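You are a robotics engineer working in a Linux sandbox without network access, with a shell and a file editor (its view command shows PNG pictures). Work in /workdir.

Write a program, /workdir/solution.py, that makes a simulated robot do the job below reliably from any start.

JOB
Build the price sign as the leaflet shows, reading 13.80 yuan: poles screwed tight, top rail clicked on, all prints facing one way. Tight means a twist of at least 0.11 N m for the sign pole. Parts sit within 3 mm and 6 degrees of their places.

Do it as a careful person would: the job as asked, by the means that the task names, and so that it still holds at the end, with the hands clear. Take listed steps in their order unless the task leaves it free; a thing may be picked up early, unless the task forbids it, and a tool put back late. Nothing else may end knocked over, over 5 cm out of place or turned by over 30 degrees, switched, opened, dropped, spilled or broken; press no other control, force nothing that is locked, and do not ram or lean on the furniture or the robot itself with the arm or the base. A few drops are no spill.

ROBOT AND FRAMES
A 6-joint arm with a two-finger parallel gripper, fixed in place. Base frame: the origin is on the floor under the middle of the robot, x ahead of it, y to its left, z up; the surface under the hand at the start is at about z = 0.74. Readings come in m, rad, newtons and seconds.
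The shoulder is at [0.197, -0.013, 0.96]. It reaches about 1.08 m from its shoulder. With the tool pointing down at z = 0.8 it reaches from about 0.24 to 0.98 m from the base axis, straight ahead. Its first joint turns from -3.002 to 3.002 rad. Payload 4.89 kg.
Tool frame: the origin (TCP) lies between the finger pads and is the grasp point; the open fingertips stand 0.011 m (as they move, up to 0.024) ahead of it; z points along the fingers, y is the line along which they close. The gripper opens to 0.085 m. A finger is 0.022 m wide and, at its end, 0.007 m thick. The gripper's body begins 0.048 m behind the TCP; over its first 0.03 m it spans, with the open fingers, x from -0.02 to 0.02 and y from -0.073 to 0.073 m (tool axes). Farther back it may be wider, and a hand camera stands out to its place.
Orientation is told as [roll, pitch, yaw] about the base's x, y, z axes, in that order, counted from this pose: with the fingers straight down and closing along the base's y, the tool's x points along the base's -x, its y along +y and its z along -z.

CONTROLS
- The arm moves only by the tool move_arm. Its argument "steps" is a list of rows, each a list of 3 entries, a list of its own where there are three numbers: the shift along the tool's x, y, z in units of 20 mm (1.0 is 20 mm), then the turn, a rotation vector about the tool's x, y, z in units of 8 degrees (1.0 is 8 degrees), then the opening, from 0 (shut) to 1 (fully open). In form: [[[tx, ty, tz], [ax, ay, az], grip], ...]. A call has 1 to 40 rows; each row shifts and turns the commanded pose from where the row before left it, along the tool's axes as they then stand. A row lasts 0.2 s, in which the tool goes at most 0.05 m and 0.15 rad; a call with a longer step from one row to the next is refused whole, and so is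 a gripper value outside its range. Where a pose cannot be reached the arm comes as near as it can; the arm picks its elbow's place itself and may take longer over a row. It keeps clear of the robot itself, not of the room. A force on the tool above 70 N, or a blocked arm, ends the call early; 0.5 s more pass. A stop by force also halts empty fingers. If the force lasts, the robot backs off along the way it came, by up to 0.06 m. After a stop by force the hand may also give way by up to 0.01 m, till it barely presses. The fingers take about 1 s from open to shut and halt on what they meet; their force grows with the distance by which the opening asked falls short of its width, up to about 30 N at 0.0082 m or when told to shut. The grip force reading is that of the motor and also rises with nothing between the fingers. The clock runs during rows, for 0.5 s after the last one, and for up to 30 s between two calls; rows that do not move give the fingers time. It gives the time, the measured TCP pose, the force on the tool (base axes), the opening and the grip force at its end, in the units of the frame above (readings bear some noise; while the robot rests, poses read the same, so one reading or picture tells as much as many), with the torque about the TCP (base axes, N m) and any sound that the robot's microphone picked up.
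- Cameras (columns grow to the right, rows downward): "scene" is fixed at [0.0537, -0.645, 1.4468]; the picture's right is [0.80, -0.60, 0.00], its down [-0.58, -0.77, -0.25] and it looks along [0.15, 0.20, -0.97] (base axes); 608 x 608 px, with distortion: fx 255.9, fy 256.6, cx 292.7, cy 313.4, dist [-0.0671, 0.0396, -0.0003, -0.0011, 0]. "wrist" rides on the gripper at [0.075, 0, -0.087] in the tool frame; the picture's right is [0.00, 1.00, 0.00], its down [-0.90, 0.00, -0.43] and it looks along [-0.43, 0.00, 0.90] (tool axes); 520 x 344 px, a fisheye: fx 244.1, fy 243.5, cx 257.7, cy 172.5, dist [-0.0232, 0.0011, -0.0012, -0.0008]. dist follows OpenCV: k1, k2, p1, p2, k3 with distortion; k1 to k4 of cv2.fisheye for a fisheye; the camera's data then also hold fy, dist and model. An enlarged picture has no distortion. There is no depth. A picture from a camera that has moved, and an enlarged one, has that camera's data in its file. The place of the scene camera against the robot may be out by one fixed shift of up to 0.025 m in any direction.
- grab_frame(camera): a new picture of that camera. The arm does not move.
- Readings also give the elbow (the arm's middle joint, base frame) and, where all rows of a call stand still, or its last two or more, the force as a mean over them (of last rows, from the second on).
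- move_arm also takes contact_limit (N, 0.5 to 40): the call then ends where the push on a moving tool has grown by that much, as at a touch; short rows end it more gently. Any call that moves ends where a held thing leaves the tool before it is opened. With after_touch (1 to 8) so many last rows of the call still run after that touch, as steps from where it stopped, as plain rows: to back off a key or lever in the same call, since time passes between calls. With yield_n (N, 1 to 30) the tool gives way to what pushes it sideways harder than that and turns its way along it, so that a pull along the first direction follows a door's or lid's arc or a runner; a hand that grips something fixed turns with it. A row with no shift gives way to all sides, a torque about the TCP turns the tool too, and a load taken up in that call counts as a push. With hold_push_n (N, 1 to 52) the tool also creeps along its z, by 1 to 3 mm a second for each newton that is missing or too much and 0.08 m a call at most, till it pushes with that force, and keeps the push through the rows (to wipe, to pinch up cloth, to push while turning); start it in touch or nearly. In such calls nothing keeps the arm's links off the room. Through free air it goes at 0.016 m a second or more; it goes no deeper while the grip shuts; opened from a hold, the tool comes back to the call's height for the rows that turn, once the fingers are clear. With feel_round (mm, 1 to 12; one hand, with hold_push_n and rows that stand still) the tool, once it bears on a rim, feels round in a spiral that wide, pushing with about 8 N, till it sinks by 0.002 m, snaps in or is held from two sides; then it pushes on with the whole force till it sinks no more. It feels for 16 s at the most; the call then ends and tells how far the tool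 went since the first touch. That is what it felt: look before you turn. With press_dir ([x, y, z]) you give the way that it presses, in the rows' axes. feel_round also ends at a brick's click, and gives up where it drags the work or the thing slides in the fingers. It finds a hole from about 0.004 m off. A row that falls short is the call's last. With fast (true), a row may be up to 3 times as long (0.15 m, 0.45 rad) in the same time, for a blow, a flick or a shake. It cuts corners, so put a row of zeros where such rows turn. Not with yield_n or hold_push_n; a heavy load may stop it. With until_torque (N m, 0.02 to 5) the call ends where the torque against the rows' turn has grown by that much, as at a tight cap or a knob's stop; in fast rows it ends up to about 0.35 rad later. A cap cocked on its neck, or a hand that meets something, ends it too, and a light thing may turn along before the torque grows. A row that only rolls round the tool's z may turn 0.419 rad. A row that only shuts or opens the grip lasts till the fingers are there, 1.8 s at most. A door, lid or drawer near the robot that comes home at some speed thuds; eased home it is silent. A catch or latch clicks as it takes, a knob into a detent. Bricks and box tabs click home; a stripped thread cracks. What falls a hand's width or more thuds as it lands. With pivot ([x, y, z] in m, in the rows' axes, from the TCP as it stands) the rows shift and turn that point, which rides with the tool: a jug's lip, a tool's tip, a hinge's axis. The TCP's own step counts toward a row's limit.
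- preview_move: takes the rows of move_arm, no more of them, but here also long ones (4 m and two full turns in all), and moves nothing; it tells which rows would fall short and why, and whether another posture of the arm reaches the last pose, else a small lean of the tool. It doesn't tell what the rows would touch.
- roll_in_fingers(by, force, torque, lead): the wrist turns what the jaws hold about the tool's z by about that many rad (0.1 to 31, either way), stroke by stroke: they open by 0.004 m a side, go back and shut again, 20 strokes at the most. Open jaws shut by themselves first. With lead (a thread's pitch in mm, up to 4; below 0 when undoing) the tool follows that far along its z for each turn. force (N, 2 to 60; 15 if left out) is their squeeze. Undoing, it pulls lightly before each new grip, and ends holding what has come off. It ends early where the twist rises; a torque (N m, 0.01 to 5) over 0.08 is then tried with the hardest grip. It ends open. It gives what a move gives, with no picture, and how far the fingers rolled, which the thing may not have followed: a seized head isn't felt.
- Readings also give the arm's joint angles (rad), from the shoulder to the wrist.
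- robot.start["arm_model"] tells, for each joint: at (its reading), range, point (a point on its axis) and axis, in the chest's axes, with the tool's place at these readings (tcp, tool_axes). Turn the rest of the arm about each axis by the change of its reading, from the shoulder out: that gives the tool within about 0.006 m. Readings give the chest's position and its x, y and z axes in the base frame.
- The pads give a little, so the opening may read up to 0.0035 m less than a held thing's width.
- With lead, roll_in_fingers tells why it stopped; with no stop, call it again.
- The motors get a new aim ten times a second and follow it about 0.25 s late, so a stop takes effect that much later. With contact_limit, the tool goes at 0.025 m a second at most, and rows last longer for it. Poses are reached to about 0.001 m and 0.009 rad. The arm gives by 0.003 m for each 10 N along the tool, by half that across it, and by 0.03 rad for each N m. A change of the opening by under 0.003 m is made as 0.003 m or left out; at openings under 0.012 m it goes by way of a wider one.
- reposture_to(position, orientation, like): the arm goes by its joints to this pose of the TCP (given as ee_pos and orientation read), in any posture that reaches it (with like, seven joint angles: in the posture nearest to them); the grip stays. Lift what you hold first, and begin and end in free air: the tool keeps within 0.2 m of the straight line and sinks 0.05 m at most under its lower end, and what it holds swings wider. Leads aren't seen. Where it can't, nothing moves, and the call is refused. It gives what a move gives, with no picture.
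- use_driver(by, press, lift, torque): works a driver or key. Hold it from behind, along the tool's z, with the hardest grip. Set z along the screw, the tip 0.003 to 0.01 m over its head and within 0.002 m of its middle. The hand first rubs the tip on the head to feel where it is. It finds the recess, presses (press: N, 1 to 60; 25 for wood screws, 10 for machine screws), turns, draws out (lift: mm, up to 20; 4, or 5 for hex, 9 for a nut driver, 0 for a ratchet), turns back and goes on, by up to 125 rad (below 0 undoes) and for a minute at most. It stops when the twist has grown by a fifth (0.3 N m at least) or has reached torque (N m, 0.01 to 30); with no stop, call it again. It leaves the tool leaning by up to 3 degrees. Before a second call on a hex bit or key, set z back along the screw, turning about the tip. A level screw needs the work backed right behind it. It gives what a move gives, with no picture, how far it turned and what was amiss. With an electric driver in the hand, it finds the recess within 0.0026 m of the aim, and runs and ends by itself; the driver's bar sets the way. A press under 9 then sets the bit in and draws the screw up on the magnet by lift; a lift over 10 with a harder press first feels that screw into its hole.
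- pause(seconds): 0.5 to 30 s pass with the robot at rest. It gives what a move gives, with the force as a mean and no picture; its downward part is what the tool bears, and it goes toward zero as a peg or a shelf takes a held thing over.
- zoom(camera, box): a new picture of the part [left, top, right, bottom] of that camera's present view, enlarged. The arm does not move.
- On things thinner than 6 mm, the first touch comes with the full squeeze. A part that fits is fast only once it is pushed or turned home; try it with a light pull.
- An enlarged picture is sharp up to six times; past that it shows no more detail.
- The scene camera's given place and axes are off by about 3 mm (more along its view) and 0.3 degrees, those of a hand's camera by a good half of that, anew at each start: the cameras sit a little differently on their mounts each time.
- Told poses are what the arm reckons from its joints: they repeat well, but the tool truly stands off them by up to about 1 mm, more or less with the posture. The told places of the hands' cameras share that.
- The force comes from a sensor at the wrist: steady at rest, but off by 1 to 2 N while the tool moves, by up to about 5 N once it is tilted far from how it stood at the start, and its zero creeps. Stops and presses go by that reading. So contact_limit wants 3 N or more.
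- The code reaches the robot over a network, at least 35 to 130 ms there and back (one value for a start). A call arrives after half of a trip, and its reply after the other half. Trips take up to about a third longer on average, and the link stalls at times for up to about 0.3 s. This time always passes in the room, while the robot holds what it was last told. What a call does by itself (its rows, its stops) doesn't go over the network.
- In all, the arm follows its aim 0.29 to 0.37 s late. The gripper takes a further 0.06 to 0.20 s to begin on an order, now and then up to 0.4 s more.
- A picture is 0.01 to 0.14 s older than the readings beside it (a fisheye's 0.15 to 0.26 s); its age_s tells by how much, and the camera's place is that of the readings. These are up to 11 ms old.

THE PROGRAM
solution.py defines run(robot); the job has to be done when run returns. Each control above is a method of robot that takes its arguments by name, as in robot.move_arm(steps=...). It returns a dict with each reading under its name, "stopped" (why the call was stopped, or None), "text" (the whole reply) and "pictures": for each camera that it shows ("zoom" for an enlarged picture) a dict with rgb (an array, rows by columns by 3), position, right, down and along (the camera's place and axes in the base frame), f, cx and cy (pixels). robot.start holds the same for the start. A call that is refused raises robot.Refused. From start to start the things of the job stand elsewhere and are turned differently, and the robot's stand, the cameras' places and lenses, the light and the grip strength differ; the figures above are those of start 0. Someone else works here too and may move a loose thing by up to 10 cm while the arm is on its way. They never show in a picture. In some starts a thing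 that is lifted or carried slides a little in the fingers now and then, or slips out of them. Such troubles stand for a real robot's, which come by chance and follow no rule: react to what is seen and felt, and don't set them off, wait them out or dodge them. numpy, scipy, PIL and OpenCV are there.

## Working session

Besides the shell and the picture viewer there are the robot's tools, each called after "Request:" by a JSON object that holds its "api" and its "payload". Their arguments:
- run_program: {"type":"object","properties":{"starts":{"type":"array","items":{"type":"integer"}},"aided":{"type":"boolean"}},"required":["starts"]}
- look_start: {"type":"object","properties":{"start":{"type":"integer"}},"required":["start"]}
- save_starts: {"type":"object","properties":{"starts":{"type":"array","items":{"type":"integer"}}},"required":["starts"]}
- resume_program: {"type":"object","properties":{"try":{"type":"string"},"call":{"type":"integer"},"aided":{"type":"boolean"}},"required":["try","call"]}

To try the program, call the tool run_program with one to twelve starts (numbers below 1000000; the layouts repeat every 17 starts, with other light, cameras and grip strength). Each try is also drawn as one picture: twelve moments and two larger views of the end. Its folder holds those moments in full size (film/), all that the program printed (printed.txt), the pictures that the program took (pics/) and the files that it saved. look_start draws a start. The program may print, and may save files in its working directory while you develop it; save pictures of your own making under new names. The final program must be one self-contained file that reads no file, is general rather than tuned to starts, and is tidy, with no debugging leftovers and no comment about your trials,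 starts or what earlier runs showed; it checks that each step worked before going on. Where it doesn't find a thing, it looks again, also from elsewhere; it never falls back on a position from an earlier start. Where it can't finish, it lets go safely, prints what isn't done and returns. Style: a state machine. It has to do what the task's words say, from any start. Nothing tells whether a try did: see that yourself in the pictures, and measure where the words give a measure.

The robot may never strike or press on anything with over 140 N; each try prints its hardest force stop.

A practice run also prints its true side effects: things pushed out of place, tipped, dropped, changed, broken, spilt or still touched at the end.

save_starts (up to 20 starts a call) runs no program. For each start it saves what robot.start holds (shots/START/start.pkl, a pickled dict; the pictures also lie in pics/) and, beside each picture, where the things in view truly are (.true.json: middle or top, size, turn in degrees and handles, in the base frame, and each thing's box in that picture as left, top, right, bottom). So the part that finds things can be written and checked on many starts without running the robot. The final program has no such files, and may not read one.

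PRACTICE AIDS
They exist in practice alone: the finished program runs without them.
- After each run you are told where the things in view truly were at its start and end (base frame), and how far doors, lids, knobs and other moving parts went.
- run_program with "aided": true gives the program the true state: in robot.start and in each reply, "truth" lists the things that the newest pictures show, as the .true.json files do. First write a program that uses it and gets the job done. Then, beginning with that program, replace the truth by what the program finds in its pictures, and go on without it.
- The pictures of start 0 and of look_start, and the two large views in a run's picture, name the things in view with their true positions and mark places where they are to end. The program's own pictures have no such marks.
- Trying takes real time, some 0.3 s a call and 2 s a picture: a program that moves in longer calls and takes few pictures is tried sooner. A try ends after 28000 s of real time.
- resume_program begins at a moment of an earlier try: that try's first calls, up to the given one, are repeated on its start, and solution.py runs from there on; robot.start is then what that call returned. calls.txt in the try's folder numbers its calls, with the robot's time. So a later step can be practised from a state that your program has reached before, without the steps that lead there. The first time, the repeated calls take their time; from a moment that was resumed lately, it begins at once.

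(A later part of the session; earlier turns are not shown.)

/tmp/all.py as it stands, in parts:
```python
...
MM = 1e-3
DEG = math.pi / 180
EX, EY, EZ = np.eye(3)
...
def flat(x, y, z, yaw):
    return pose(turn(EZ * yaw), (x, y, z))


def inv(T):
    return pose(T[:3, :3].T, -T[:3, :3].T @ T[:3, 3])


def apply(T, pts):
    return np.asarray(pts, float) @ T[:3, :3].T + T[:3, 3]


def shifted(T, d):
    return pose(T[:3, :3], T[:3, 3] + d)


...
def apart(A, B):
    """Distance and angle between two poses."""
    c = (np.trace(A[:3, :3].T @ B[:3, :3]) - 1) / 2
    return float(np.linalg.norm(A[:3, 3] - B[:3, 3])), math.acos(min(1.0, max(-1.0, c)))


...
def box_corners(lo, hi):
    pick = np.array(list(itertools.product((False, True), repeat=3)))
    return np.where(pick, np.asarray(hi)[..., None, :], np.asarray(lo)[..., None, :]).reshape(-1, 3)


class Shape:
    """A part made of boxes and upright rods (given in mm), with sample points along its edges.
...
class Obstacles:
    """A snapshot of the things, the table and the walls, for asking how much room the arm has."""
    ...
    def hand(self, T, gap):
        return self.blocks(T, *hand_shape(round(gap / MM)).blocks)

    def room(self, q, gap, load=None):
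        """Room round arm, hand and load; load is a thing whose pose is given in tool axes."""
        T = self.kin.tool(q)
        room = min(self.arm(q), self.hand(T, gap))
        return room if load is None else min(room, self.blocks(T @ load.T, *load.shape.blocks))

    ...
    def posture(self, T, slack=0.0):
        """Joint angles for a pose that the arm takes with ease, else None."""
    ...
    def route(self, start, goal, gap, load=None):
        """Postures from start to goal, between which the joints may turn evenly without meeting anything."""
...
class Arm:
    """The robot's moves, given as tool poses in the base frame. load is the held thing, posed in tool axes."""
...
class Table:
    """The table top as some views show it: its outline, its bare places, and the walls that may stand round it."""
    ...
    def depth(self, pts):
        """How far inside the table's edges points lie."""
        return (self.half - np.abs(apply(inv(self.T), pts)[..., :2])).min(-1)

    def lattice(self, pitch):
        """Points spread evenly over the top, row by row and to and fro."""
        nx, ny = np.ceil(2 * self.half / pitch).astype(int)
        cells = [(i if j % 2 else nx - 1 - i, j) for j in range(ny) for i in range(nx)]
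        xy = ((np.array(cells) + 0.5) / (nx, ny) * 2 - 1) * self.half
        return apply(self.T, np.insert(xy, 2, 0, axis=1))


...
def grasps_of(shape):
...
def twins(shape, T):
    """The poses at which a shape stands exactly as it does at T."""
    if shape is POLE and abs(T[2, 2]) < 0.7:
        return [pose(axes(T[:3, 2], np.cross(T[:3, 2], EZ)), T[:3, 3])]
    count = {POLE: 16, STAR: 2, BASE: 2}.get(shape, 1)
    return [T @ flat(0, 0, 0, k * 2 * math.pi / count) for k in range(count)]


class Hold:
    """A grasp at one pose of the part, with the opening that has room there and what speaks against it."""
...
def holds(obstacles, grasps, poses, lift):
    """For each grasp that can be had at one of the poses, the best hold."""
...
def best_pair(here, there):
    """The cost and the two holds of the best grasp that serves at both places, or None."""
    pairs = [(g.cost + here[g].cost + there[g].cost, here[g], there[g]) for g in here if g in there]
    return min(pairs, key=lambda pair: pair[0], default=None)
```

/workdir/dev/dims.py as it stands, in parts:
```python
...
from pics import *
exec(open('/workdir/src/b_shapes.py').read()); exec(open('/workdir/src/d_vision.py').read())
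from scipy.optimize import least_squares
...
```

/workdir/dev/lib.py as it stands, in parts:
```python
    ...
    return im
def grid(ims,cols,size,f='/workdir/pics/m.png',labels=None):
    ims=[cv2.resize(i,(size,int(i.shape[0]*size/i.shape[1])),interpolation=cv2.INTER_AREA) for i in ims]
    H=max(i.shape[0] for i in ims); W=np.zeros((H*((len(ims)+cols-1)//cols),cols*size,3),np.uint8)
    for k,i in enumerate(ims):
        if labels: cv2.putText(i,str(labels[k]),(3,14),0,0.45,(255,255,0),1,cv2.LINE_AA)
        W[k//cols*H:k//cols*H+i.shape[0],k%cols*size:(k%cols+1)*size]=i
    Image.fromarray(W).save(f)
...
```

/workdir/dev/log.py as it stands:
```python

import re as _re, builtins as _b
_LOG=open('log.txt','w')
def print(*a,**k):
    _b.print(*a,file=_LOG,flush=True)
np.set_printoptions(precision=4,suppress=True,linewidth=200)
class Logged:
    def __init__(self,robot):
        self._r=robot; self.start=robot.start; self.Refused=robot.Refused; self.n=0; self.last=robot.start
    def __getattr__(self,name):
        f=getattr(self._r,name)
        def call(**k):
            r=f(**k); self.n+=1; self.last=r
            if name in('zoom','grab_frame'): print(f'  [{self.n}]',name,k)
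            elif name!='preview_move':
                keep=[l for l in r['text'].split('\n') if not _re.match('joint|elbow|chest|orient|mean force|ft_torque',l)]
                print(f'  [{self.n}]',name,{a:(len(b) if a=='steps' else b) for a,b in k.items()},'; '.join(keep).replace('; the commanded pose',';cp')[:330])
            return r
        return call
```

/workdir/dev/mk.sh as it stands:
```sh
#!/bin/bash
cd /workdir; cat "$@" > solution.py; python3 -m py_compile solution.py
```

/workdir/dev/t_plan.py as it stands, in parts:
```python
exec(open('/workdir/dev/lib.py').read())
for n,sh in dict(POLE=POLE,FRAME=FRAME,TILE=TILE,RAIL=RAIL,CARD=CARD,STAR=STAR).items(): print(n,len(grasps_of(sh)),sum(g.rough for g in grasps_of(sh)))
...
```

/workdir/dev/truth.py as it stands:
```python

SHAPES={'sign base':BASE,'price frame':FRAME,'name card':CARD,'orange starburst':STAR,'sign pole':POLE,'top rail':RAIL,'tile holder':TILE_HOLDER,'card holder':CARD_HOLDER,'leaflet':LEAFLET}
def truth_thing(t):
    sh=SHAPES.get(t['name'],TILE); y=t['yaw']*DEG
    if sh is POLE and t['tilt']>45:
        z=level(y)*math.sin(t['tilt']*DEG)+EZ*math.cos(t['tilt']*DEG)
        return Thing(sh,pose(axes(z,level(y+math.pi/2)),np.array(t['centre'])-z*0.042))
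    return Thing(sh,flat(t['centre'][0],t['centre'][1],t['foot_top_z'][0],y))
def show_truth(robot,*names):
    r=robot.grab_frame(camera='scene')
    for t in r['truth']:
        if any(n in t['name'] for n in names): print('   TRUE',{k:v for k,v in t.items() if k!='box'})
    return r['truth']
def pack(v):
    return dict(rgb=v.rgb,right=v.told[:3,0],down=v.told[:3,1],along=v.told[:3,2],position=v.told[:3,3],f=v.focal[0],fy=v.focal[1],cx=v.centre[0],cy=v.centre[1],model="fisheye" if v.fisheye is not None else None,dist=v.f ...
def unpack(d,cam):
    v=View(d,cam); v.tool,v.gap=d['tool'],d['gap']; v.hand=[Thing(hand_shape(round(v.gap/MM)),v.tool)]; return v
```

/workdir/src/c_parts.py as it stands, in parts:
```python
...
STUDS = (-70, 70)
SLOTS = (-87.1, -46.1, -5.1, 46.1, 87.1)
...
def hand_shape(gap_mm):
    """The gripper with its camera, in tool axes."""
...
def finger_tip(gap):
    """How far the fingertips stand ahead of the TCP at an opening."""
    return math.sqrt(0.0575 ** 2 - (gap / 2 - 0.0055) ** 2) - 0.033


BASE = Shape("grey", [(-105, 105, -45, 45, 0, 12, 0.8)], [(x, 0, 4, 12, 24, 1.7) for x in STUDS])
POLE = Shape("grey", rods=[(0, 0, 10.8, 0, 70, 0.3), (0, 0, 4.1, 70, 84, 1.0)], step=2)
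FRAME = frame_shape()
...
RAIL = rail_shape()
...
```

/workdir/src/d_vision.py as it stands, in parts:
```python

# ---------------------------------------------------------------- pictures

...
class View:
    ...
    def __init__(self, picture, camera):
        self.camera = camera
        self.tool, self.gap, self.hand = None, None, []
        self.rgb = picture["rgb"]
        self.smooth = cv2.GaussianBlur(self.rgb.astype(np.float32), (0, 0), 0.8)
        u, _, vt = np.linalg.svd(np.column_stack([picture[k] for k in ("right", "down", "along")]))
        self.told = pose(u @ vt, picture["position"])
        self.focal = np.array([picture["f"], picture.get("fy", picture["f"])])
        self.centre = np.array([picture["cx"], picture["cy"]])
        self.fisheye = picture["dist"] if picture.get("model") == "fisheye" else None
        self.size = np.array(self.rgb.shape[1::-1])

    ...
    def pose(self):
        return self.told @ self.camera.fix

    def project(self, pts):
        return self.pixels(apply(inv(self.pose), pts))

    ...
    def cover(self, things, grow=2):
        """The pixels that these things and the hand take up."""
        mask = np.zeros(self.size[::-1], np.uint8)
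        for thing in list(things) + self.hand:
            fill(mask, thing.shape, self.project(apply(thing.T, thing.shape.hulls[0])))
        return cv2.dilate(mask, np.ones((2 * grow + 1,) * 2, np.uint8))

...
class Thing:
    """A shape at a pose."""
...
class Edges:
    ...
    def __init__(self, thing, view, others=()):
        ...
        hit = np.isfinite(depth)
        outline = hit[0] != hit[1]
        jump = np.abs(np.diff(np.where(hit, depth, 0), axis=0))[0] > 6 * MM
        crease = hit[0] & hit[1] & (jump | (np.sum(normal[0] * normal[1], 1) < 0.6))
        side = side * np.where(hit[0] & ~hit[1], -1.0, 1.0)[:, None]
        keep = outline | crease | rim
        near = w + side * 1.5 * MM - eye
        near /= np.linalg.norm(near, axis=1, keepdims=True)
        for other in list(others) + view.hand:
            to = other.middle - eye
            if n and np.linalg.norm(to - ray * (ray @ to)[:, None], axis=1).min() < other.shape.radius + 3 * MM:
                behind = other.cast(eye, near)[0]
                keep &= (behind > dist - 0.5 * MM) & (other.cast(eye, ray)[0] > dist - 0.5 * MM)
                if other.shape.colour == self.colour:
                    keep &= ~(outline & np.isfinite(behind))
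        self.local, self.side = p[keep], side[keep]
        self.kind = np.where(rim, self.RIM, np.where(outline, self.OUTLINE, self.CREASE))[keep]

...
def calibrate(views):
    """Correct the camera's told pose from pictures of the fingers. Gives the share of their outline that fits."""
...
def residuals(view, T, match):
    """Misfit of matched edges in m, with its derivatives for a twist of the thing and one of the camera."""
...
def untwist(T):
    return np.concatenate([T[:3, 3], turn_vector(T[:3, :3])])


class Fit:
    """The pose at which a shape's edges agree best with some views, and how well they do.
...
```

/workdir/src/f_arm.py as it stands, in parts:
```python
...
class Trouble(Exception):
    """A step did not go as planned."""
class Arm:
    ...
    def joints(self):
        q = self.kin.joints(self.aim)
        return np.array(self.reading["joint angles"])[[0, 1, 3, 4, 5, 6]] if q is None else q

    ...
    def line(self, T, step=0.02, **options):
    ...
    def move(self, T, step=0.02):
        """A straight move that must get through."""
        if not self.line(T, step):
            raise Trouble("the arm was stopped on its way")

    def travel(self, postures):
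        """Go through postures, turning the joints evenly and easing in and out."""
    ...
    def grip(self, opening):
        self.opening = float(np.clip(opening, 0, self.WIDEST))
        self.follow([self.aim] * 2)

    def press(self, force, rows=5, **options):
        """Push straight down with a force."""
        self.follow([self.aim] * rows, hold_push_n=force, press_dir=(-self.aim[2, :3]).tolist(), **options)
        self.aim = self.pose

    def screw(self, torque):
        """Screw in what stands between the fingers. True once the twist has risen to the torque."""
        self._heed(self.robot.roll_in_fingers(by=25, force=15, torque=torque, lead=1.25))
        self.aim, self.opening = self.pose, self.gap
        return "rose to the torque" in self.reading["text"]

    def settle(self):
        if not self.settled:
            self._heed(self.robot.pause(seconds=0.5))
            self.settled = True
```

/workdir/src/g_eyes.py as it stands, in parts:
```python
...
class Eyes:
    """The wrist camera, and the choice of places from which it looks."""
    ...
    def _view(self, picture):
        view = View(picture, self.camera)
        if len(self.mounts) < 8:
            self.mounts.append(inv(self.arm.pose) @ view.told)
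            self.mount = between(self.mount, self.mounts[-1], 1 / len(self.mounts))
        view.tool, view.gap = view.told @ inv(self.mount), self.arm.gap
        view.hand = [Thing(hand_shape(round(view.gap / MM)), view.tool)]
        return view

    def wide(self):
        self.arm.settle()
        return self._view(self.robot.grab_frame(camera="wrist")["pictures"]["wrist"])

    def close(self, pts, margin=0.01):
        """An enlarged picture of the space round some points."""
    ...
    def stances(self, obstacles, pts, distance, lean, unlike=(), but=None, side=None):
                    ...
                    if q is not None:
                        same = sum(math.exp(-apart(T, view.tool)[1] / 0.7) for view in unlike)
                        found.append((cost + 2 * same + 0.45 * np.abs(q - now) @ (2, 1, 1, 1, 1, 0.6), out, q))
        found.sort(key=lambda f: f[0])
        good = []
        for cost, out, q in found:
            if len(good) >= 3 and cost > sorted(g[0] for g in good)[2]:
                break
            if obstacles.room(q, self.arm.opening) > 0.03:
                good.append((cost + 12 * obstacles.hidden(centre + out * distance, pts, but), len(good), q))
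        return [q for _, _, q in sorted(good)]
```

```bash
cd /workdir && cat > dev/sub.py <<'E'
def sub(f,a,b,n=1):
    f='/workdir/src/'+f if '/' not in f else f
    s=open(f).read(); assert a in s,(f,a); assert n!=1 or s.count(a)==1,(f,a,s.count(a)); open(f,'w').write(s.replace(a,b))
def cut(f,a,b,new):
    f='/workdir/src/'+f if '/' not in f else f
    s=open(f).read(); i=s.index(a); j=len(s) if b is None else s.index(b,i); open(f,'w').write(s[:i]+new+s[j:])
E
python3 - <<'E'
import sys; sys.path.insert(0,'dev')
from sub import *
sub('c_parts.py','''BASE = Shape("grey", [(-105, 105, -45, 45, 0, 12, 0.8)], [(x, 0, 4, 12, 24, 1.7) for x in STUDS])
''','''BASE = Shape("grey", [(-105, 105, -45, 45, 0, 12, 2.0)], [(x, 0, 4, 12, 24, 1.7) for x in STUDS])
STAND = Shape("grey", [(-105, 105, -45, 45, 0, 12, 2.0)],
              [rod for x in STUDS for rod in ((x, 0, 10.8, 12, 82, 0.3), (x, 0, 4.1, 82, 96, 1.0))])
''')
sub('d_vision.py','self.tool, self.gap, self.hand = None, None, []','self.tool, self.gap, self.hand, self.load = None, None, [], []')
sub('d_vision.py','for thing in list(things) + self.hand:','for thing in list(things) + self.hand + self.load:')
sub('d_vision.py','for other in list(others) + view.hand:','for other in list(others) + view.hand + view.load:')
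sub('g_eyes.py','''        view.hand = [Thing(hand_shape(round(view.gap / MM)), view.tool)]
''','''        view.hand = [Thing(hand_shape(round(view.gap / MM)), view.tool)]
        if self.arm.load is not None:
            view.load = [Thing(self.arm.load.shape, view.tool @ self.arm.load.T)]
''')
sub('g_eyes.py','obstacles.room(q, self.arm.opening) > 0.03','obstacles.room(q, self.arm.gap, self.arm.load) > 0.03')
E
cat > src/i_scene.py <<'E'


# ---------------------------------------------------------------- the things on the table

class Part(Thing):
    """A named thing; on is the part that carries it, if any."""

    def __init__(self, name, shape, T, on=None):
        super().__init__(shape, T)
        self.name, self.on = name, on

    @property
    def corners(self):
        return apply(self.T, self.shape.corners)


def spread(shift, tilt, spin, height=None):
    """Expected errors of a pose, in mm and degrees, for axes whose z is up."""
    return [shift * MM, shift * MM, (shift if height is None else height) * MM, tilt * DEG, tilt * DEG, spin * DEG]


class Scene:
    """Where everything stands, kept up to date by looking."""

    def __init__(self, arm):
        self.arm, self.eyes = arm, Eyes(arm)
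        self.parts, self.table = [], None

    def named(self, name):
        return next((part for part in self.parts if part.name == name), None)

    def others(self, *but):
        return [part for part in self.parts if part not in but]

    def obstacles(self, *but):
        return Obstacles(self.arm.kin, self.others(*but), self.table.walls)

    def shift(self, part, T):
        """Note a part's new pose; what it carries goes along."""
        for other in self.parts:
            if other.on is part:
                self.shift(other, T @ inv(part.T) @ other.T)
        part.T = T

    def go(self, postures, obstacles=None):
        """Go to the first of the postures to which there is a clear way."""
        obstacles = obstacles or self.obstacles()
        for q in postures:
            way = obstacles.route(self.arm.joints, q, max(self.arm.gap, self.arm.opening), self.arm.load)
            if way:
                return self.arm.travel(way)
        raise Trouble("no clear way was found")

    def look(self, part, lean, unlike=(), side=None, margin=0.02):
        """A close picture of a part from a new place."""
        obstacles = self.obstacles()
        for extra in (0, 0.1, 0.25):
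            distance = 0.17 + 0.9 * part.shape.radius + extra + margin
            stances = self.eyes.stances(obstacles, part.corners, distance, lean * DEG, unlike, part, side)
            if stances:
                self.go(stances, obstacles)
                return self.eyes.close(part.corners, margin)
        raise Trouble(f"the {part.name} cannot be looked at")

    def fit(self, part, views, give, reach=6 * MM, guess=None):
        T = part.T if guess is None else guess
        about = pose(None, apply(T, part.shape.middle))
        return Fit(part.shape, T, views, give, about, self.others(part), reach)

    def measure(self, part):
        """Look at a part from two sides. True, with its pose made exact, if it is near where it was believed."""
        views = [self.look(part, 20)]
        views.append(self.look(part, 45, views))
        fit = self.fit(part, views, spread(4, 2, 4, 1.5))
        print("measure", part.name, np.round(fit.shares, 2), fit.count, untwist(inv(part.T) @ fit.T) * 1000)
        if not trusted(fit):
            return False
        self.shift(part, fit.T)
        return True

    def locate(self, part):
        if not self.measure(part):
            raise Trouble(f"the {part.name} was not found")


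def trusted(fit):
    return fit.share > (0.45 if fit.shape.colour == "grey" else 0.55) and fit.count >= 15
E
cat > src/k_hand.py <<'E'


# ---------------------------------------------------------------- taking and placing

class Hand:
    """Picks parts up and puts them in place, under the eye of the wrist camera."""

    def __init__(self, scene):
        self.scene, self.arm, self.eyes = scene, scene.arm, scene.eyes
        self.part, self.grasp = None, None

    def come_to(self, T, obstacles):
        q = obstacles.posture(T)
        if q is None:
            raise Trouble("a pose is out of reach")
        self.scene.go([q], obstacles)

    def take(self, part, hold, lift):
        """Go to the part, look once more, grip it and lift it."""
        arm, grasp = self.arm, hold.grasp
        part.T = hold.T
        tool = part.T @ grasp.G
        arm.grip(hold.opening)
        self.come_to(shifted(tool, -Hold.BACK * tool[:3, 2]), self.scene.obstacles())
        view = self.eyes.close(part.corners, 0.012)
        fit = self.scene.fit(part, [view], spread(1.0, 0.5, 0.7, 0.5), 4 * MM)
        print("before grip", part.name, np.round(fit.shares, 2), fit.count, untwist(inv(part.T) @ fit.T) * 1000,
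              "aim", untwist(inv(arm.aim) @ view.tool) * 1000)
        if not trusted(fit):
            raise Trouble(f"the {part.name} is no longer where it was")
        self.scene.shift(part, fit.T)
        tool = part.T @ grasp.G
        arm.move(shifted(tool, -0.03 * tool[:3, 2]))
        if not arm.line(tool, 0.005, contact_limit=7) and apart(arm.aim, tool)[0] > 2.5 * MM:
            raise Trouble(f"the fingers met something on the way to the {part.name}")
        arm.grip(0)
        if not -4 * MM < arm.gap - grasp.width < 3 * MM:
            raise Trouble(f"the fingers did not close on the {part.name}")
        self.part, self.grasp = part, grasp
        self.scene.parts.remove(part)
        arm.load, part.on = Thing(part.shape, inv(arm.aim) @ part.T), None
        arm.move(shifted(arm.aim, lift * EZ), 0.008)

    def inspect(self, more=()):
        """See how the part sits in the fingers; more is a set of points to be had in the same picture."""
        arm, load = self.arm, self.arm.load
        view = self.eyes.close(np.vstack([apply(arm.aim @ load.T, load.shape.corners), *more]), 0.008)
        view.load = []
        pads = view.tool @ pose(p=(0, 0, 0.012))
        give = (1.0 * MM, 0.4 * MM, 1.0 * MM, 0.5 * DEG, 2 * DEG, 0.5 * DEG)
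        fit = Fit(load.shape, view.tool @ load.T, [view], give, pads, self.scene.parts, 4 * MM)
        print("in hand", np.round(fit.shares, 2), fit.count, untwist(inv(view.tool) @ fit.T @ inv(load.T)) * 1000,
              "aim", untwist(inv(arm.aim) @ view.tool) * 1000)
        if not trusted(fit):
            raise Trouble(f"the {self.part.name} is not in the fingers as it should be")
        load.T = inv(view.tool) @ fit.T
        view.load = [Thing(load.shape, fit.T)]
        return view

    def tool_for(self, T, up=0.0):
        return shifted(T, up * EZ) @ inv(self.arm.load.T)

    def line_up(self, receiver, place, up, aside):
        """Hold the part over its place, a little aside if it would hide it, and see both in one picture."""
        goal = receiver.T @ place
        self.arm.move(self.tool_for(shifted(goal, aside * receiver.T[:3, 1]), up))
        view = self.inspect([apply(goal, self.part.shape.corners)])
        fit = self.scene.fit(receiver, [view], spread(1.0, 0.3, 0.5, 0.5), 4 * MM)
        print("receiver", np.round(fit.shares, 2), fit.count, untwist(inv(receiver.T) @ fit.T) * 1000)
        if not trusted(fit):
            raise Trouble(f"the {receiver.name} is no longer where it was")
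        self.scene.shift(receiver, fit.T)

    def height(self, goal):
        return float((self.arm.pose @ self.arm.load.T)[2, 3] - goal[2, 3])

    def lower(self, goal):
        self.arm.line(self.tool_for(goal, -2.5 * MM), 0.002, contact_limit=4)
        print("lowered to", self.height(goal) * 1000, self.arm.force)
        return self.height(goal)

    def seat(self, receiver, place, entry, rest, aside):
        """Lower the held part into its place, which it enters entry above it, till it is within rest of it."""
        arm = self.arm
        self.come_to(self.tool_for(receiver.T @ place, entry + 0.025), self.scene.obstacles())
        for _ in range(3):
            self.line_up(receiver, place, entry + 0.006, aside)
            goal = receiver.T @ place
            arm.move(self.tool_for(goal, entry + 0.004))
            if self.lower(goal) < rest:
                return
            arm.press(8, feel_round=3)
            print("felt", self.height(goal) * 1000, untwist(inv(goal) @ arm.pose @ arm.load.T) * 1000)
            if self.height(goal) < rest:
                return
            arm.move(shifted(arm.aim, (entry + 0.006 - self.height(goal)) * EZ), 0.005)
        raise Trouble(f"the {self.part.name} does not go into its place")

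    def put_down(self, goal):
        self.come_to(self.tool_for(goal, 0.04), self.scene.obstacles())
        self.arm.move(self.tool_for(goal, 0.008))
        self.inspect()
        self.arm.move(self.tool_for(goal, 0.005))
        if self.lower(goal) > 4 * MM:
            raise Trouble(f"the {self.part.name} met something above the table")

    def let_go(self, opening):
        """Open the fingers and draw them back."""
        arm, part = self.arm, self.part
        part.T = arm.aim @ arm.load.T
        self.scene.parts.append(part)
        self.part = arm.load = None
        arm.grip(opening)
        arm.move(shifted(arm.aim, -Hold.BACK * arm.aim[:3, 2]), 0.01)
E
cat > dev/ck.py <<'E'

import pickle,io,base64
def _ids():
    d={n:v for n,v in globals().items() if isinstance(v,Shape)}
    for n in ('POLE','FRAME','TILE','RAIL','CARD','STAR'):
        for i,g in enumerate(grasps_of(globals()[n])): d[f'{n}:{i}']=g
    return d
def ck_dump(obj,robot):
    ids={id(v):k for k,v in _ids().items()}; ids[id(robot)]='robot'
    class P(pickle.Pickler):
        def persistent_id(s,o):
            if isinstance(o,type) and globals().get(o.__name__) is o: return 'class '+o.__name__
            return ids.get(id(o))
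    b=io.BytesIO(); P(b).dump(obj); return b.getvalue()
def ck_load(data,robot):
    ids=_ids(); ids['robot']=robot
    class U(pickle.Unpickler):
        def persistent_load(s,k): return globals()[k[6:]] if k.startswith('class ') else ids[k]
    return U(io.BytesIO(data)).load()
E
cat > dev/e6.py <<'E'

def boot(robot):
    arm=Arm(robot); sc=Scene(arm); eyes=sc.eyes
    truth=list(robot.start['truth'])
    inside=np.array([arm.kin.origin,arm.pose[:3,3]])
    T=arm.aim.copy(); T[2,3]=1.2; arm.line(T,0.04)
    views=[]; q=arm.joints.copy()
    for a in (0,60,-60):
        q[5]=a*DEG; arm.travel([q]); views.append(eyes.wide()); truth+=robot.last['truth']
    sc.table=Table(views,inside); sc.table.walls=[]
    tr={}
    for t in truth: tr[t['name']+(str(round(t['centre'][0],2)) if 'pole' in t['name'] else '')]=t
    for n,t in tr.items():
        th=truth_thing(t); sc.parts.append(Part(n,th.shape,th.T))
    print(list(tr))
    ob=sc.obstacles()
    spots=[c for c in sc.table.lattice(0.05) if 0.45<np.linalg.norm(c[:2]-arm.kin.origin[:2])<0.8]
    c=max(spots,key=lambda c:min(ob.tree.query(c)[0],sc.table.depth(c)))
    sc.go(eyes.stances(ob,c[None],0.2,25*DEG)); fv=[]
    for g in (0.085,0.045,0.012):
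        arm.grip(g); arm.settle(); t=finger_tip(g)
        fv.append(eyes.close(apply(arm.pose,box_corners([-0.011,-g/2-0.007,t-0.038],[0.011,g/2+0.007,t])),0.005))
    print('cal',calibrate(fv),untwist(eyes.camera.fix)*1000)
    for p in sc.parts:
        if p.shape is POLE:
            vs=[sc.look(p,10)]; c=p.middle
            fs=[sc.fit(p,vs,spread(2,3,10),guess=pose(None,c)@flat(0,0,0,a*DEG)@pose(None,-c)@p.T) for a in range(0,360,15)]
            p.T=max(fs,key=lambda f:f.share).T
    return sc
def put(sc,hand,part,receiver,off,entry,rest,aside=0,lift=0.04):
    sc.locate(part)
    gs=[g for g in grasps_of(part.shape) if not g.rough]; ob=sc.obstacles(part)
    goal=receiver.T@pose(p=np.multiply(off,MM))
    cost,here,there=best_pair(holds(ob,gs,twins(part.shape,part.T),lift),holds(ob,gs,twins(part.shape,goal),entry*MM+0.025))
    print('PLAN',part.name,cost,here.opening,there.opening,here.grasp.G[:3,2:].T)
    place=inv(receiver.T)@there.T
    hand.take(part,here,lift); hand.inspect()
    hand.seat(receiver,place,entry*MM,rest*MM,aside*MM)
    if part.shape is RAIL:
        for f in (15,30,50):
            sc.arm.press(f); print('pressed',hand.height(receiver.T@place)*1000)
        sc.arm.move(shifted(sc.arm.aim,0.008*EZ))
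    hand.let_go(there.opening); part.on=receiver
    show_truth(sc.arm.robot,part.name[:9])
def steps(sc,hand):
    arm=sc.arm; by=lambda s:next(p for p in sc.parts if s in p.name)
    def pole(k):
        base=by('sign base'); p=[p for p in sc.parts if p.shape is POLE and p.on is None][0]
        sc.locate(base)
        put(sc,hand,p,base,(STUDS[k],0,12),12,7)
        h=min(holds(sc.obstacles(p),grasps_of(POLE)[:2],twins(POLE,base.T@pose(p=(STUDS[k]*MM,0,0.017))),0.05).values(),key=lambda h:h.cost)
        tool=h.T@h.grasp.G; arm.grip(h.opening); hand.come_to(shifted(tool,0.06*EZ),sc.obstacles())
        arm.line(tool,0.005,contact_limit=7)
        for i in range(3):
            if arm.screw(0.2): break
        arm.move(shifted(arm.aim,0.07*EZ)); p.T=base.T@pose(p=(STUDS[k]*MM,0,0.012))
        show_truth(arm.robot,'sign ')
    def frame():
        base=by('sign base'); sc.parts=[p for p in sc.parts if p.shape is not POLE]; base.shape=STAND
        sc.locate(base); put(sc,hand,by('price frame'),base,(0,0,82),14,2,35)
    def tile(i,n):
        sc.locate(by('price frame')); put(sc,hand,by(n),by('price frame'),(SLOTS[i],0,15.6),40,2,0,0.035)
    def rail():
        sc.locate(by('price frame')); put(sc,hand,by('top rail'),by('price frame'),(0,0,75.6),8.4,6,35)
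    def card():
        sc.locate(by('top rail')); put(sc,hand,by('name card'),by('top rail'),(-21.7,0,10.8),13,2)
    def star():
        sc.locate(by('top rail')); put(sc,hand,by('starb'),by('top rail'),(92,0,10.8),20,2)
    return [lambda:pole(0),lambda:pole(1),frame]+[lambda i=i,n=n:tile(i,n) for i,n in enumerate(('yuan','one','three','eight','zero'))]+[rail,card,star]
def run(robot):
    robot=Logged(robot)
    if 'CK' in globals():
        k0,robot.n,sc,hand=ck_load(base64.b64decode(CK),robot)
    else:
        sc=boot(robot); hand=Hand(sc); k0=0
    for k,f in list(enumerate(steps(sc,hand)))[k0:]:
        sc.arm.reading={a:b for a,b in sc.arm.reading.items() if a!='pictures'}
        print('=== STEP',k,'call',robot.n); open(f'ck_{robot.n}.pkl','wb').write(ck_dump((k,robot.n,sc,hand),robot))
        try: f()
        except Trouble as e:
            print('TROUBLE',e); return
E
dev/mk.sh src/[a-k]_*.py dev/truth.py dev/log.py dev/ck.py dev/e6.py; python3 -c "
import json,glob
tr=json.load(open(glob.glob('/workdir/shots/0/pics/*scene.true.json')[0])); tr=tr if isinstance(tr,list) else tr['things']; print([t['name'] for t in tr])"
```

```text
['sign base', 'price frame', 'yuan tile', 'number one tile', 'number three tile', 'number eight tile', 'number zero tile', 'name card', 'orange starburst', 'sign pole', 'sign pole', 'top rail']
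```

Request:
{"api": "run_program", "payload": {"starts": [0], "aided": true}}

```text
start 0: the program ran to its end; ended at 264 s after 90 calls; force stops 0; side effects: sign pole is still touched; picture: runs/022_start0/film.png
truly, at the start (base frame, m): sign base middle [0.225, -0.522, 0.752], turned -162.0 degrees; price frame middle [-0.05, -0.689, 0.782], turned 57.0 degrees; yuan tile middle [0.485, -0.478, 0.781], turned -135.0 degrees; number one tile middle [0.599, -0.477, 0.781], turned -135.0 degrees; number three tile middle [0.598, -0.363, 0.781], turned -135.0 degrees; number eight tile middle [0.637, -0.438, 0.781], turned -135.0 degrees; number zero tile middle [0.523, -0.44, 0.781], turned -135.0 degrees; name card middle [0.108, -0.737, 0.782], turned -140.0 degrees; orange starburst middle [-0.015, -0.792, 0.795], turned -140.0 degrees; sign pole middle [0.116, -0.877, 0.751], turned 57.0 degrees; sign pole middle [0.294, -0.703, 0.751], turned 79.0 degrees; top rail middle [0.124, -0.803, 0.755], turned -135.0 degrees
truly, at the end (base frame, m): sign base middle [0.224, -0.522, 0.752], turned -162.0 degrees; price frame middle [-0.05, -0.689, 0.782], turned 57.0 degrees; yuan tile middle [0.485, -0.478, 0.781], turned -135.0 degrees; number one tile middle [0.599, -0.477, 0.781], turned -135.0 degrees; number three tile middle [0.598, -0.363, 0.781], turned -135.0 degrees; number eight tile middle [0.637, -0.438, 0.781], turned -135.0 degrees; number zero tile middle [0.523, -0.44, 0.781], turned -135.0 degrees; name card middle [0.108, -0.737, 0.782], turned -140.0 degrees; orange starburst middle [-0.015, -0.792, 0.795], turned -140.0 degrees; sign pole middle [0.291, -0.501, 0.794], turned -71.0 degrees; sign pole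 middle [0.16, -0.547, 0.81], turned -119.0 degrees; top rail middle [0.124, -0.803, 0.755], turned -135.0 degrees; card holder middle [0.061, -0.743, 0.756], turned -140.0 degrees; leaflet middle [0.482, -0.822, 0.873], turned -133.0 degrees; number five tile middle [0.561, -0.515, 0.781], turned -135.0 degrees; tile holder middle [0.57, -0.449, 0.754], turned -135.0 degrees
```

```bash
cd /workdir && cat > dev/lg <<'E'
#!/bin/bash
# condensed log: drop plain moves/pictures
f=$(ls -d /workdir/runs/$1* | head -1)/log.txt
grep -v -E "^  \[[0-9]+\] (zoom|pause|grab_frame|move_arm \{'steps': [0-9]+\} t:)" $f | cut -c1-${2:-250}
E
chmod +x dev/lg; dev/lg 022
```

```text
['sign base', 'price frame', 'yuan tile', 'number one tile', 'number three tile', 'number eight tile', 'number zero tile', 'name card', 'orange starburst', 'sign pole0.12', 'sign pole0.29', 'top rail']
cal 0.9797979797979798 [-1.0414  0.2555  1.1569 -1.7703  0.9022 -1.2745]
=== STEP 0 call 26
measure sign base [0.69 0.97] 337 [-0.204   1.1648 -0.088  10.3411  7.3653  0.2187]
measure sign pole0.12 [0.94 0.96] 201 [ -4.0022   0.7354   0.3595 -11.5144   3.8396  -0.0105]
PLAN sign pole0.12 2.5517224963896536 0.0396 0.0396 [[-0.866   0.     -0.5   ]
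 [ 0.018   0.      0.0541]]
before grip sign pole0.12 [0.85] 86 [-0.417   0.1815  0.4017 -1.3329  8.4043  0.0003] aim [-0.0923 -0.8623 -0.2171 -3.7919 -1.0698 -3.4999]
  [44] move_arm {'steps': 7, 'contact_limit': 7} t: 78.9; ee_pos: [0.1223, -0.8665, 0.7714]; ft_force: [0.0, 1.4, 1.5]; finger_gap: 0.0393; grasp_force: 0.0
in hand [0.97] 60 [ 0.6543  0.1477  0.1262 -2.1967  5.949  -2.5436] aim [-0.6072 -1.0819  0.0969 -0.5691 -0.7207  3.7383]
in hand [1.] 16 [-0.0124 -0.1482  0.3108 -0.8095 -2.8843 -2.4439] aim [-1.0435 -0.5527  0.0043  0.6143 -0.3918 -1.4637]
receiver [1.] 21 [ 0.4392  0.6775 -0.1164  0.5815 -0.8899 -1.6718]
  [54] move_arm {'steps': 10, 'contact_limit': 4} t: 96.1; ee_pos: [0.297, -0.5193, 0.8126]; ft_force: [-3.3, -3.5, 0.6]; finger_gap: 0.0221; grasp_force: 29.2; stopped in row 7: the force on the tool changed by as much as was asked;cp now lies on th
lowered to 6.33432391071731 [-3.3 -3.5  0.6]
   TRUE {'name': 'sign pole', 'centre': [0.291, -0.501, 0.799], 'size': [0.022, 0.022, 0.084], 'yaw': -75.0, 'tilt': 0, 'foot_top_z': [0.757, 0.841]}
   TRUE {'name': 'sign pole', 'centre': [0.294, -0.703, 0.751], 'size': [0.022, 0.022, 0.084], 'yaw': 79.0, 'tilt': 90, 'foot_top_z': [0.74, 0.762]}
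  [60] move_arm {'steps': 13, 'contact_limit': 7} t: 107.6; ee_pos: [0.2909, -0.5013, 0.82]; ft_force: [-0.7, -0.4, 1.3]; finger_gap: 0.04; grasp_force: 0.0
  [61] roll_in_fingers {'by': 25, 'force': 15, 'torque': 0.2, 'lead': 1.25} t: 172.8; ee_pos: [0.2911, -0.5007, 0.8167]; ft_force: [-0.3, 0.0, 0.5]; finger_gap: 0.0328; grasp_force: 0.0; fingers rolled: 18.5; strokes: 7
  [62] roll_in_fingers {'by': 25, 'force': 15, 'torque': 0.2, 'lead': 1.25} t: 218.9; ee_pos: [0.2912, -0.5005, 0.8153]; ft_force: [-0.1, -0.1, 0.1]; finger_gap: 0.0328; grasp_force: 0.1; fingers rolled: 6.702; strokes: 5; stopped: the twist at the w
   TRUE {'name': 'sign base', 'centre': [0.224, -0.522, 0.752], 'size': [0.21, 0.09, 0.024], 'yaw': -162.0, 'tilt': 0, 'foot_top_z': [0.74, 0.764]}
   TRUE {'name': 'sign pole', 'centre': [0.291, -0.501, 0.794], 'size': [0.022, 0.022, 0.084], 'yaw': -71.0, 'tilt': 0, 'foot_top_z': [0.752, 0.836]}
   TRUE {'name': 'sign pole', 'centre': [0.294, -0.703, 0.751], 'size': [0.022, 0.022, 0.084], 'yaw': 79.0, 'tilt': 90, 'foot_top_z': [0.74, 0.762]}
=== STEP 1 call 64
measure sign base [0.92 0.4 ] 261 [  0.2426  -1.1482   0.3836 -77.7222  -5.6344   4.7756]
measure sign pole0.29 [0.82 0.94] 184 [ -2.7074   0.6298  -0.173   -0.5105 -28.5591   0.0558]
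PLAN sign pole0.29 2.472579737578484 0.0396 0.0396 [[-0.866   0.     -0.5   ]
 [ 0.018   0.      0.0541]]
before grip sign pole0.29 [0.93] 93 [ 0.0331  0.0357  0.5282  2.159  -0.0677  0.0101] aim [ 0.7245 -1.0699  0.0077 -2.4228 -1.1696  2.4381]
  [82] move_arm {'steps': 6, 'contact_limit': 7} t: 250.2; ee_pos: [0.2959, -0.6897, 0.7705]; ft_force: [0.3, 1.1, 1.3]; finger_gap: 0.0395; grasp_force: 0.1
in hand [1.] 60 [-0.2988  0.0648  0.0792 -4.5845  3.241  -7.0741] aim [ 0.3776 -0.8372  0.0728 -1.5109 -0.7895  4.8175]
in hand [0.92] 12 [-0.0968  0.0181  0.04   -0.8558 -1.3772 -1.2679] aim [-1.1104 -0.1434 -0.4625  1.4324  1.7511  0.0964]
TROUBLE the sign pole0.29 is not in the fingers as it should be
```

```bash
cd /workdir && cat >> dev/log.py <<'E'
_NF=[0]
def save_fit(fit,tag=''):
    ims=[]
    for v,m in zip(fit.views,fit.matches):
        im=np.ascontiguousarray(v.rgb).copy()
        if len(m[0]):
            r,_,_,sc=residuals(v,fit.T,m); uv=v.project(apply(fit.T,m[0]))
            for p,w,e,s,kd in zip(uv,m[3],r,sc,m[4]):
                c=((0,255,0) if kd==0 else (0,255,255)) if (w>0 and abs(e)<0.45*MM+0.8/s) else (255,0,255)
                cv2.circle(im,tuple(int(a) for a in np.round(np.clip(p,-1e3,1e3)*16)),18,c,-1,cv2.LINE_AA,4)
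        ims.append(cv2.resize(im,(520,520)))
    _NF[0]+=1; cv2.imwrite(f'f{_NF[0]:03d}.jpg',np.hstack(ims)[...,::-1]); return _NF[0]
_trusted=trusted
def trusted(fit):
    ok=_trusted(fit); print('      fit',save_fit(fit),ok); return ok
E
cat > dev/fm.py <<'E'
import sys,glob,cv2,numpy as np
run=sorted(glob.glob('/workdir/runs/'+sys.argv[1]+'*'))[0]; size=int(sys.argv[2]); cols=int(sys.argv[3]); ims=[]
for a in sys.argv[4:]:
    if a[0]=='p': f=glob.glob(f'{run}/pics/{int(a[1:]):03d}_*.png')[0]
    elif a[0]=='m': f=sorted(glob.glob(f'{run}/film/*.png'))[int(a[1:])]
    else: f=(glob.glob(f'{run}/f{int(a):03d}.jpg')+glob.glob(f'{run}/*/f{int(a):03d}.jpg'))[0]
    im=cv2.imread(f); n=max(1,im.shape[1]//im.shape[0]) if a[0] not in 'pm' else 1
    for x in np.array_split(im,n,1):
        x=cv2.resize(x,(size,size*x.shape[0]//x.shape[1]),interpolation=cv2.INTER_AREA); cv2.putText(x,a,(3,16),0,0.55,(0,255,255),2); ims.append(x)
W=np.zeros((size*((len(ims)+cols-1)//cols),size*cols,3),np.uint8)
for k,x in enumerate(ims): W[k//cols*size:k//cols*size+x.shape[0],k%cols*size:(k%cols+1)*size]=x[:size]
cv2.imwrite('/workdir/pics/m.png',W)
E
cat > dev/res.sh <<'E'
#!/bin/bash
# res.sh RUNPREFIX CALL files... : build with checkpoint
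cd /workdir; f=$(ls runs/$1*/ck_$2.pkl runs/$1*/*/ck_$2.pkl 2>/dev/null | head -1); shift; shift
echo "CK='$(base64 -w0 $f)'" > /tmp/ck.py; dev/mk.sh "$@" /tmp/ck.py
E
chmod +x dev/res.sh; ls runs/022_start0; tail -5 runs/022_start0/calls.txt; ls runs/022_start0/pics | tr '\n' ' '
python3 - <<'E'
import sys; sys.path.insert(0,'/workdir/dev')
from sub import *
sub('d_vision.py','if other.shape.colour == self.colour:','if other.shape.colour == self.colour != "grey":')
sub('k_hand.py','view = self.inspect([apply(goal, self.part.shape.corners)])','view = self.inspect([apply(goal, self.part.shape.corners), goal[:3, 3] + box_corners(-0.03 * (EX + EY), 0.03 * (EX + EY))])')
sub('i_scene.py','spread(4, 2, 4, 1.5))','spread(4, 0.2 if part.shape in (BASE, STAND) else 2, 4, 1.5))')
E
dev/res.sh 022 64 src/[a-k]_*.py dev/truth.py dev/log.py dev/ck.py dev/e6.py
```

```text
calls.txt
ck_26.pkl
ck_64.pkl
film
film.png
log.txt
pics
printed.txt
solution.py
86 255.2 s zoom
87 261.8 s move_arm
88 262.8 s move_arm
89 263.9 s pause
90 264.0 s zoom
000_scene.json 000_scene.png 000_wrist.json 000_wrist.png 005_wrist.json 005_wrist.png 009_wrist.json 009_wrist.png 013_wrist.json 013_wrist.png 018_zoom.json 018_zoom.png 021_zoom.json 021_zoom.png 025_zoom.json 025_zoom.png 029_zoom.json 029_zoom.png 032_zoom.json 032_zoom.png 036_zoom.json 036_zoom.png 040_zoom.json 040_zoom.png 044_zoom.json 044_zoom.png 048_zoom.json 048_zoom.png 054_zoom.json 054_zoom.png 061_zoom.json 061_zoom.png 066_zoom.json 066_zoom.png 072_scene.json 072_scene.png 082_scene.json 082_scene.png 085_zoom.json 085_zoom.png 088_zoom.json 088_zoom.png 092_zoom.json 092_zoom.png 095_zoom.json 095_zoom.png 100_zoom.json 100_zoom.png 106_zoom.json 106_zoom.png 111_zoom.json 111_zoom.png 
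```

Request:
{"api": "resume_program", "payload": {"try": "022_start0", "call": 64, "aided": true}}

```text
start 0: the program ran to its end; ended at 518 s after 111 calls; force stops 0; side effects: none; picture: runs/023_start0/film.png
truly, at the start (base frame, m): sign base middle [0.225, -0.522, 0.752], turned -162.0 degrees; price frame middle [-0.05, -0.689, 0.782], turned 57.0 degrees; yuan tile middle [0.485, -0.478, 0.781], turned -135.0 degrees; number one tile middle [0.599, -0.477, 0.781], turned -135.0 degrees; number three tile middle [0.598, -0.363, 0.781], turned -135.0 degrees; number eight tile middle [0.637, -0.438, 0.781], turned -135.0 degrees; number zero tile middle [0.523, -0.44, 0.781], turned -135.0 degrees; name card middle [0.108, -0.737, 0.782], turned -140.0 degrees; orange starburst middle [-0.015, -0.792, 0.795], turned -140.0 degrees; sign pole middle [0.116, -0.877, 0.751], turned 57.0 degrees; sign pole middle [0.294, -0.703, 0.751], turned 79.0 degrees; top rail middle [0.124, -0.803, 0.755], turned -135.0 degrees
truly, at the end (base frame, m): sign base middle [0.225, -0.52, 0.752], turned -161.0 degrees; price frame middle [0.224, -0.52, 0.864], turned -161.0 degrees; yuan tile middle [0.306, -0.491, 0.867], turned -160.0 degrees; number one tile middle [0.599, -0.477, 0.781], turned -134.0 degrees; number three tile middle [0.598, -0.363, 0.781], turned -134.0 degrees; number eight tile middle [0.637, -0.438, 0.781], turned -134.0 degrees; number zero tile middle [0.523, -0.44, 0.781], turned -134.0 degrees; name card middle [0.108, -0.737, 0.782], turned -140.0 degrees; orange starburst middle [-0.015, -0.792, 0.795], turned -140.0 degrees; sign pole middle [0.291, -0.497, 0.794], turned -70.0 degrees; sign pole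 middle [0.159, -0.543, 0.794], turned -70.0 degrees; top rail middle [0.124, -0.803, 0.755], turned -135.0 degrees; card holder middle [0.061, -0.743, 0.756], turned -140.0 degrees
```

```bash
cd /workdir && dev/lg 023
```

```text
=== STEP 1 call 64
measure sign base [0.48 0.71] 233 [ 0.1877 -1.6932  0.9026 -3.5396 -1.5534  6.2686]
      fit 1 True
measure sign pole0.29 [0.87 0.95] 190 [ -2.6214   0.5345   0.1066  -3.1853 -33.1832  -0.0703]
      fit 2 True
PLAN sign pole0.29 2.3903252946848266 0.0396 0.0396 [[-0.866   0.     -0.5   ]
 [ 0.018   0.      0.0541]]
before grip sign pole0.29 [0.96] 96 [ 0.3194  0.0747  0.3258 -0.9331 -3.6833 -0.0062] aim [ 0.5037 -0.4459 -0.9152  2.2927  0.2784 -1.2528]
      fit 3 True
  [82] move_arm {'steps': 6, 'contact_limit': 7} t: 251.7; ee_pos: [0.2965, -0.69, 0.7713]; ft_force: [0.4, 1.6, 1.8]; finger_gap: 0.0395; grasp_force: 0.0
in hand [0.98] 60 [-0.25    0.0496  0.018  -4.4888 -3.6148 -7.0233] aim [ 0.4944 -0.6936 -0.3241  1.8195  4.5884 -1.8468]
      fit 4 True
in hand [0.97] 59 [ 0.0712  0.0081  0.167   1.4125 -3.4041  2.4037] aim [-0.8423 -0.2038  0.3654  1.6115  0.2405 -1.6532]
      fit 5 True
receiver [1.] 18 [-0.5026  1.7951 -0.2778  1.3594  0.3126 -1.5297]
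      fit 6 True
  [92] move_arm {'steps': 10, 'contact_limit': 4} t: 268.4; ee_pos: [0.1644, -0.5625, 0.8128]; ft_force: [-3.7, -3.1, -0.4]; finger_gap: 0.0221; grasp_force: 29.8; stopped in row 7: the force on the tool changed by as much as was asked;cp now lies on
lowered to 6.189125274555951 [-3.7 -3.1 -0.4]
   TRUE {'name': 'sign pole', 'centre': [0.291, -0.501, 0.794], 'size': [0.022, 0.022, 0.084], 'yaw': -71.0, 'tilt': 0, 'foot_top_z': [0.752, 0.836]}
   TRUE {'name': 'sign pole', 'centre': [0.158, -0.544, 0.799], 'size': [0.022, 0.022, 0.084], 'yaw': -73.0, 'tilt': 0, 'foot_top_z': [0.757, 0.841]}
  [98] move_arm {'steps': 12, 'contact_limit': 7} t: 279.9; ee_pos: [0.1589, -0.5452, 0.8202]; ft_force: [-0.3, -0.5, 0.8]; finger_gap: 0.04; grasp_force: 0.0
  [99] roll_in_fingers {'by': 25, 'force': 15, 'torque': 0.2, 'lead': 1.25} t: 345.4; ee_pos: [0.1578, -0.5441, 0.8167]; ft_force: [-0.2, -0.5, 0.8]; finger_gap: 0.0328; grasp_force: 0.1; fingers rolled: 18.326; strokes: 7
  [100] roll_in_fingers {'by': 25, 'force': 15, 'torque': 0.2, 'lead': 1.25} t: 392.1; ee_pos: [0.1579, -0.5445, 0.8159]; ft_force: [-0.7, -0.4, 0.4]; finger_gap: 0.0328; grasp_force: 0.2; fingers rolled: 6.702; strokes: 5; stopped: the twist at the 
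   TRUE {'name': 'sign base', 'centre': [0.224, -0.522, 0.752], 'size': [0.21, 0.09, 0.024], 'yaw': -162.0, 'tilt': 0, 'foot_top_z': [0.74, 0.764]}
   TRUE {'name': 'sign pole', 'centre': [0.291, -0.501, 0.794], 'size': [0.022, 0.022, 0.084], 'yaw': -71.0, 'tilt': 0, 'foot_top_z': [0.752, 0.836]}
   TRUE {'name': 'sign pole', 'centre': [0.158, -0.544, 0.794], 'size': [0.022, 0.022, 0.084], 'yaw': -71.0, 'tilt': 0, 'foot_top_z': [0.752, 0.836]}
=== STEP 2 call 102
measure sign base [0.61 0.92] 336 [ 1.1431 -1.1596 -1.1017 -0.8576  2.0443  1.9773]
      fit 7 True
measure price frame [0.99 0.89] 536 [ 1.1647  0.1128 -1.3555 -0.8376 -2.2512 -4.5444]
      fit 8 True
PLAN price frame 1.036485768359548 0.034 0.034 [[ 0.      0.     -1.    ]
 [ 0.0205  0.0006  0.0544]]
before grip price frame [0.98] 197 [-1.4914  0.2198  0.1646 -0.7824 -0.6112 -0.0639] aim [ 0.5687 -1.0504 -0.3798  3.8306 -1.3592  3.1576]
      fit 9 True
  [120] move_arm {'steps': 7, 'contact_limit': 7} t: 422.1; ee_pos: [-0.0397, -0.6709, 0.7938]; ft_force: [0.1, -0.5, 0.9]; finger_gap: 0.0328; grasp_force: 0.0
in hand [1.] 76 [-0.6457 -0.1037 -0.2478 -4.3628 -2.9834 -4.1864] aim [ 0.4962 -0.9051 -0.0332  4.772  -0.9894  3.4221]
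      fit 10 True
in hand [1.] 79 [-1.8086  0.1653  1.8372  1.558  46.1879  0.58  ] aim [-1.2143  0.99   -0.03   -0.6747  0.9332  2.7599]
      fit 11 True
receiver [1.] 82 [-1.1432 -1.3302  0.1208 -2.0361 -0.2742 -4.5509]
      fit 12 True
  [130] move_arm {'steps': 11, 'contact_limit': 4} t: 440.4; ee_pos: [0.2026, -0.5282, 0.894]; ft_force: [-0.8, -1.1, -1.0]; finger_gap: 0.0161; grasp_force: 29.8; stopped in row 4: the force on the tool changed by as much as was asked;cp now lies on
lowered to 16.94574078101563 [-0.8 -1.1 -1. ]
  [131] move_arm {'steps': 5, 'hold_push_n': 8, 'press_dir': [0.050200623591333426, 0.008643696906604438, 0.99870174921987], 'feel_round': 3} t: 447.2; ee_pos: [0.2033, -0.5284, 0.8796]; ft_force: [0.0, -1.0, 0.8]; finger_gap: 0.0161; grasp_force: 29
felt 2.365946324234036 [ -1.2109  -1.296    2.3652 -12.8273  -1.1915  28.8371]
in hand [1.] 82 [ 0.5955 -0.052   1.4128 -0.0921 -0.9143  3.2412] aim [-0.3237  0.1998 -0.2572  4.152   2.5291  0.476 ]
      fit 13 True
receiver [1.] 73 [-0.8754 -1.4474  0.2452 -5.4895 -0.2429 19.9626]
      fit 14 True
  [137] move_arm {'steps': 11, 'contact_limit': 4} t: 455.6; ee_pos: [0.2036, -0.5281, 0.8799]; ft_force: [0.2, -1.2, 1.4]; finger_gap: 0.0161; grasp_force: 29.3; stopped in row 11: the force on the tool changed by as much as was asked;cp now lies on
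lowered to 0.9973970606597105 [ 0.2 -1.2  1.4]
   TRUE {'name': 'price frame', 'centre': [0.224, -0.52, 0.864], 'size': [0.244, 0.028, 0.084], 'yaw': -161.0, 'tilt': 0, 'foot_top_z': [0.822, 0.907]}
=== STEP 3 call 140
measure price frame [0.94 0.81] 540 [ 0.8722 -1.0409  1.6075  8.1178 -8.9154  3.3914]
      fit 15 True
measure yuan tile [0.83 0.45] 82 [  3.5654   1.9656   1.0037  40.9547 -39.3819  -3.5855]
      fit 16 True
PLAN yuan tile 0.2932406542169141 0.026000000000000002 0.026000000000000002 [[ 0.      0.     -1.    ]
 [ 0.      0.      0.0675]]
before grip yuan tile [0.92] 44 [-1.1701  0.5599 -0.0827 -1.0428 -0.7846 12.4596] aim [ 0.2779 -0.6666 -0.4724 -0.9033  0.6205  3.8385]
      fit 17 True
  [158] move_arm {'steps': 6, 'contact_limit': 7} t: 489.8; ee_pos: [0.4851, -0.477, 0.8209]; ft_force: [0.1, -0.1, 0.9]; finger_gap: 0.0265; grasp_force: 0.0
in hand [1.] 37 [-0.3391  0.4645  0.1893 -0.5734 23.6087  3.1898] aim [ 0.5521 -0.3502 -0.016  -2.3005  1.9055 -0.7923]
      fit 18 True
in hand [1.] 34 [-0.034  -0.0624 -0.3192 -2.4003  6.5223 -0.1941] aim [-0.3091 -0.944   0.1075 -1.2772  4.6561  0.4075]
      fit 19 True
receiver [1.] 78 [ 0.1157  1.3708 -0.0515 -5.5722 -3.4426  0.3457]
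      fit 20 True
  [168] move_arm {'steps': 24, 'contact_limit': 4} t: 507.8; ee_pos: [0.3072, -0.4908, 0.9066]; ft_force: [-0.1, -0.4, 1.3]; finger_gap: 0.0088; grasp_force: 29.9; stopped in row 24: the force on the tool changed by as much as was asked;cp now lies o
lowered to -0.061039830548503815 [-0.1 -0.4  1.3]
   TRUE {'name': 'yuan tile', 'centre': [0.306, -0.491, 0.867], 'size': [0.036, 0.009, 0.058], 'yaw': -160.0, 'tilt': 0, 'foot_top_z': [0.838, 0.896]}
=== STEP 4 call 171
TROUBLE the arm was stopped on its way
```

```bash
cd /workdir && tail -5 runs/023_start0/log.txt | cut -c1-400; python3 dev/fm.py 023 400 5 1 6 7 11 12 16 17 19 20 15
```

```text
  [172] move_arm {'steps': 7} t: 513.6; ee_pos: [0.2379, -0.5199, 1.0769]; ft_force: [-0.2, -0.6, 0.0]; finger_gap: 0.0255; grasp_force: 0.1
  [173] pause {'seconds': 0.5} t: 514.6; ee_pos: [0.238, -0.5199, 1.0768]; ft_force: [-0.1, -0.5, -0.2]; finger_gap: 0.0255; grasp_force: 0.0
  [174] zoom {'camera': 'wrist', 'box': [184, 7, 313, 232]}
  [175] move_arm {'steps': 15} t: 517.8; ee_pos: [0.121, -0.536, 1.0104]; ft_force: [0.3, -1.7, 0.0]; finger_gap: 0.0255; grasp_force: 0.0; out of reach, approached as far as the arm can: row 11 (row 11: the arm would meet the robot's body; short by 0.009 m and 0.07 rad)
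TROUBLE the arm was stopped on its way
```

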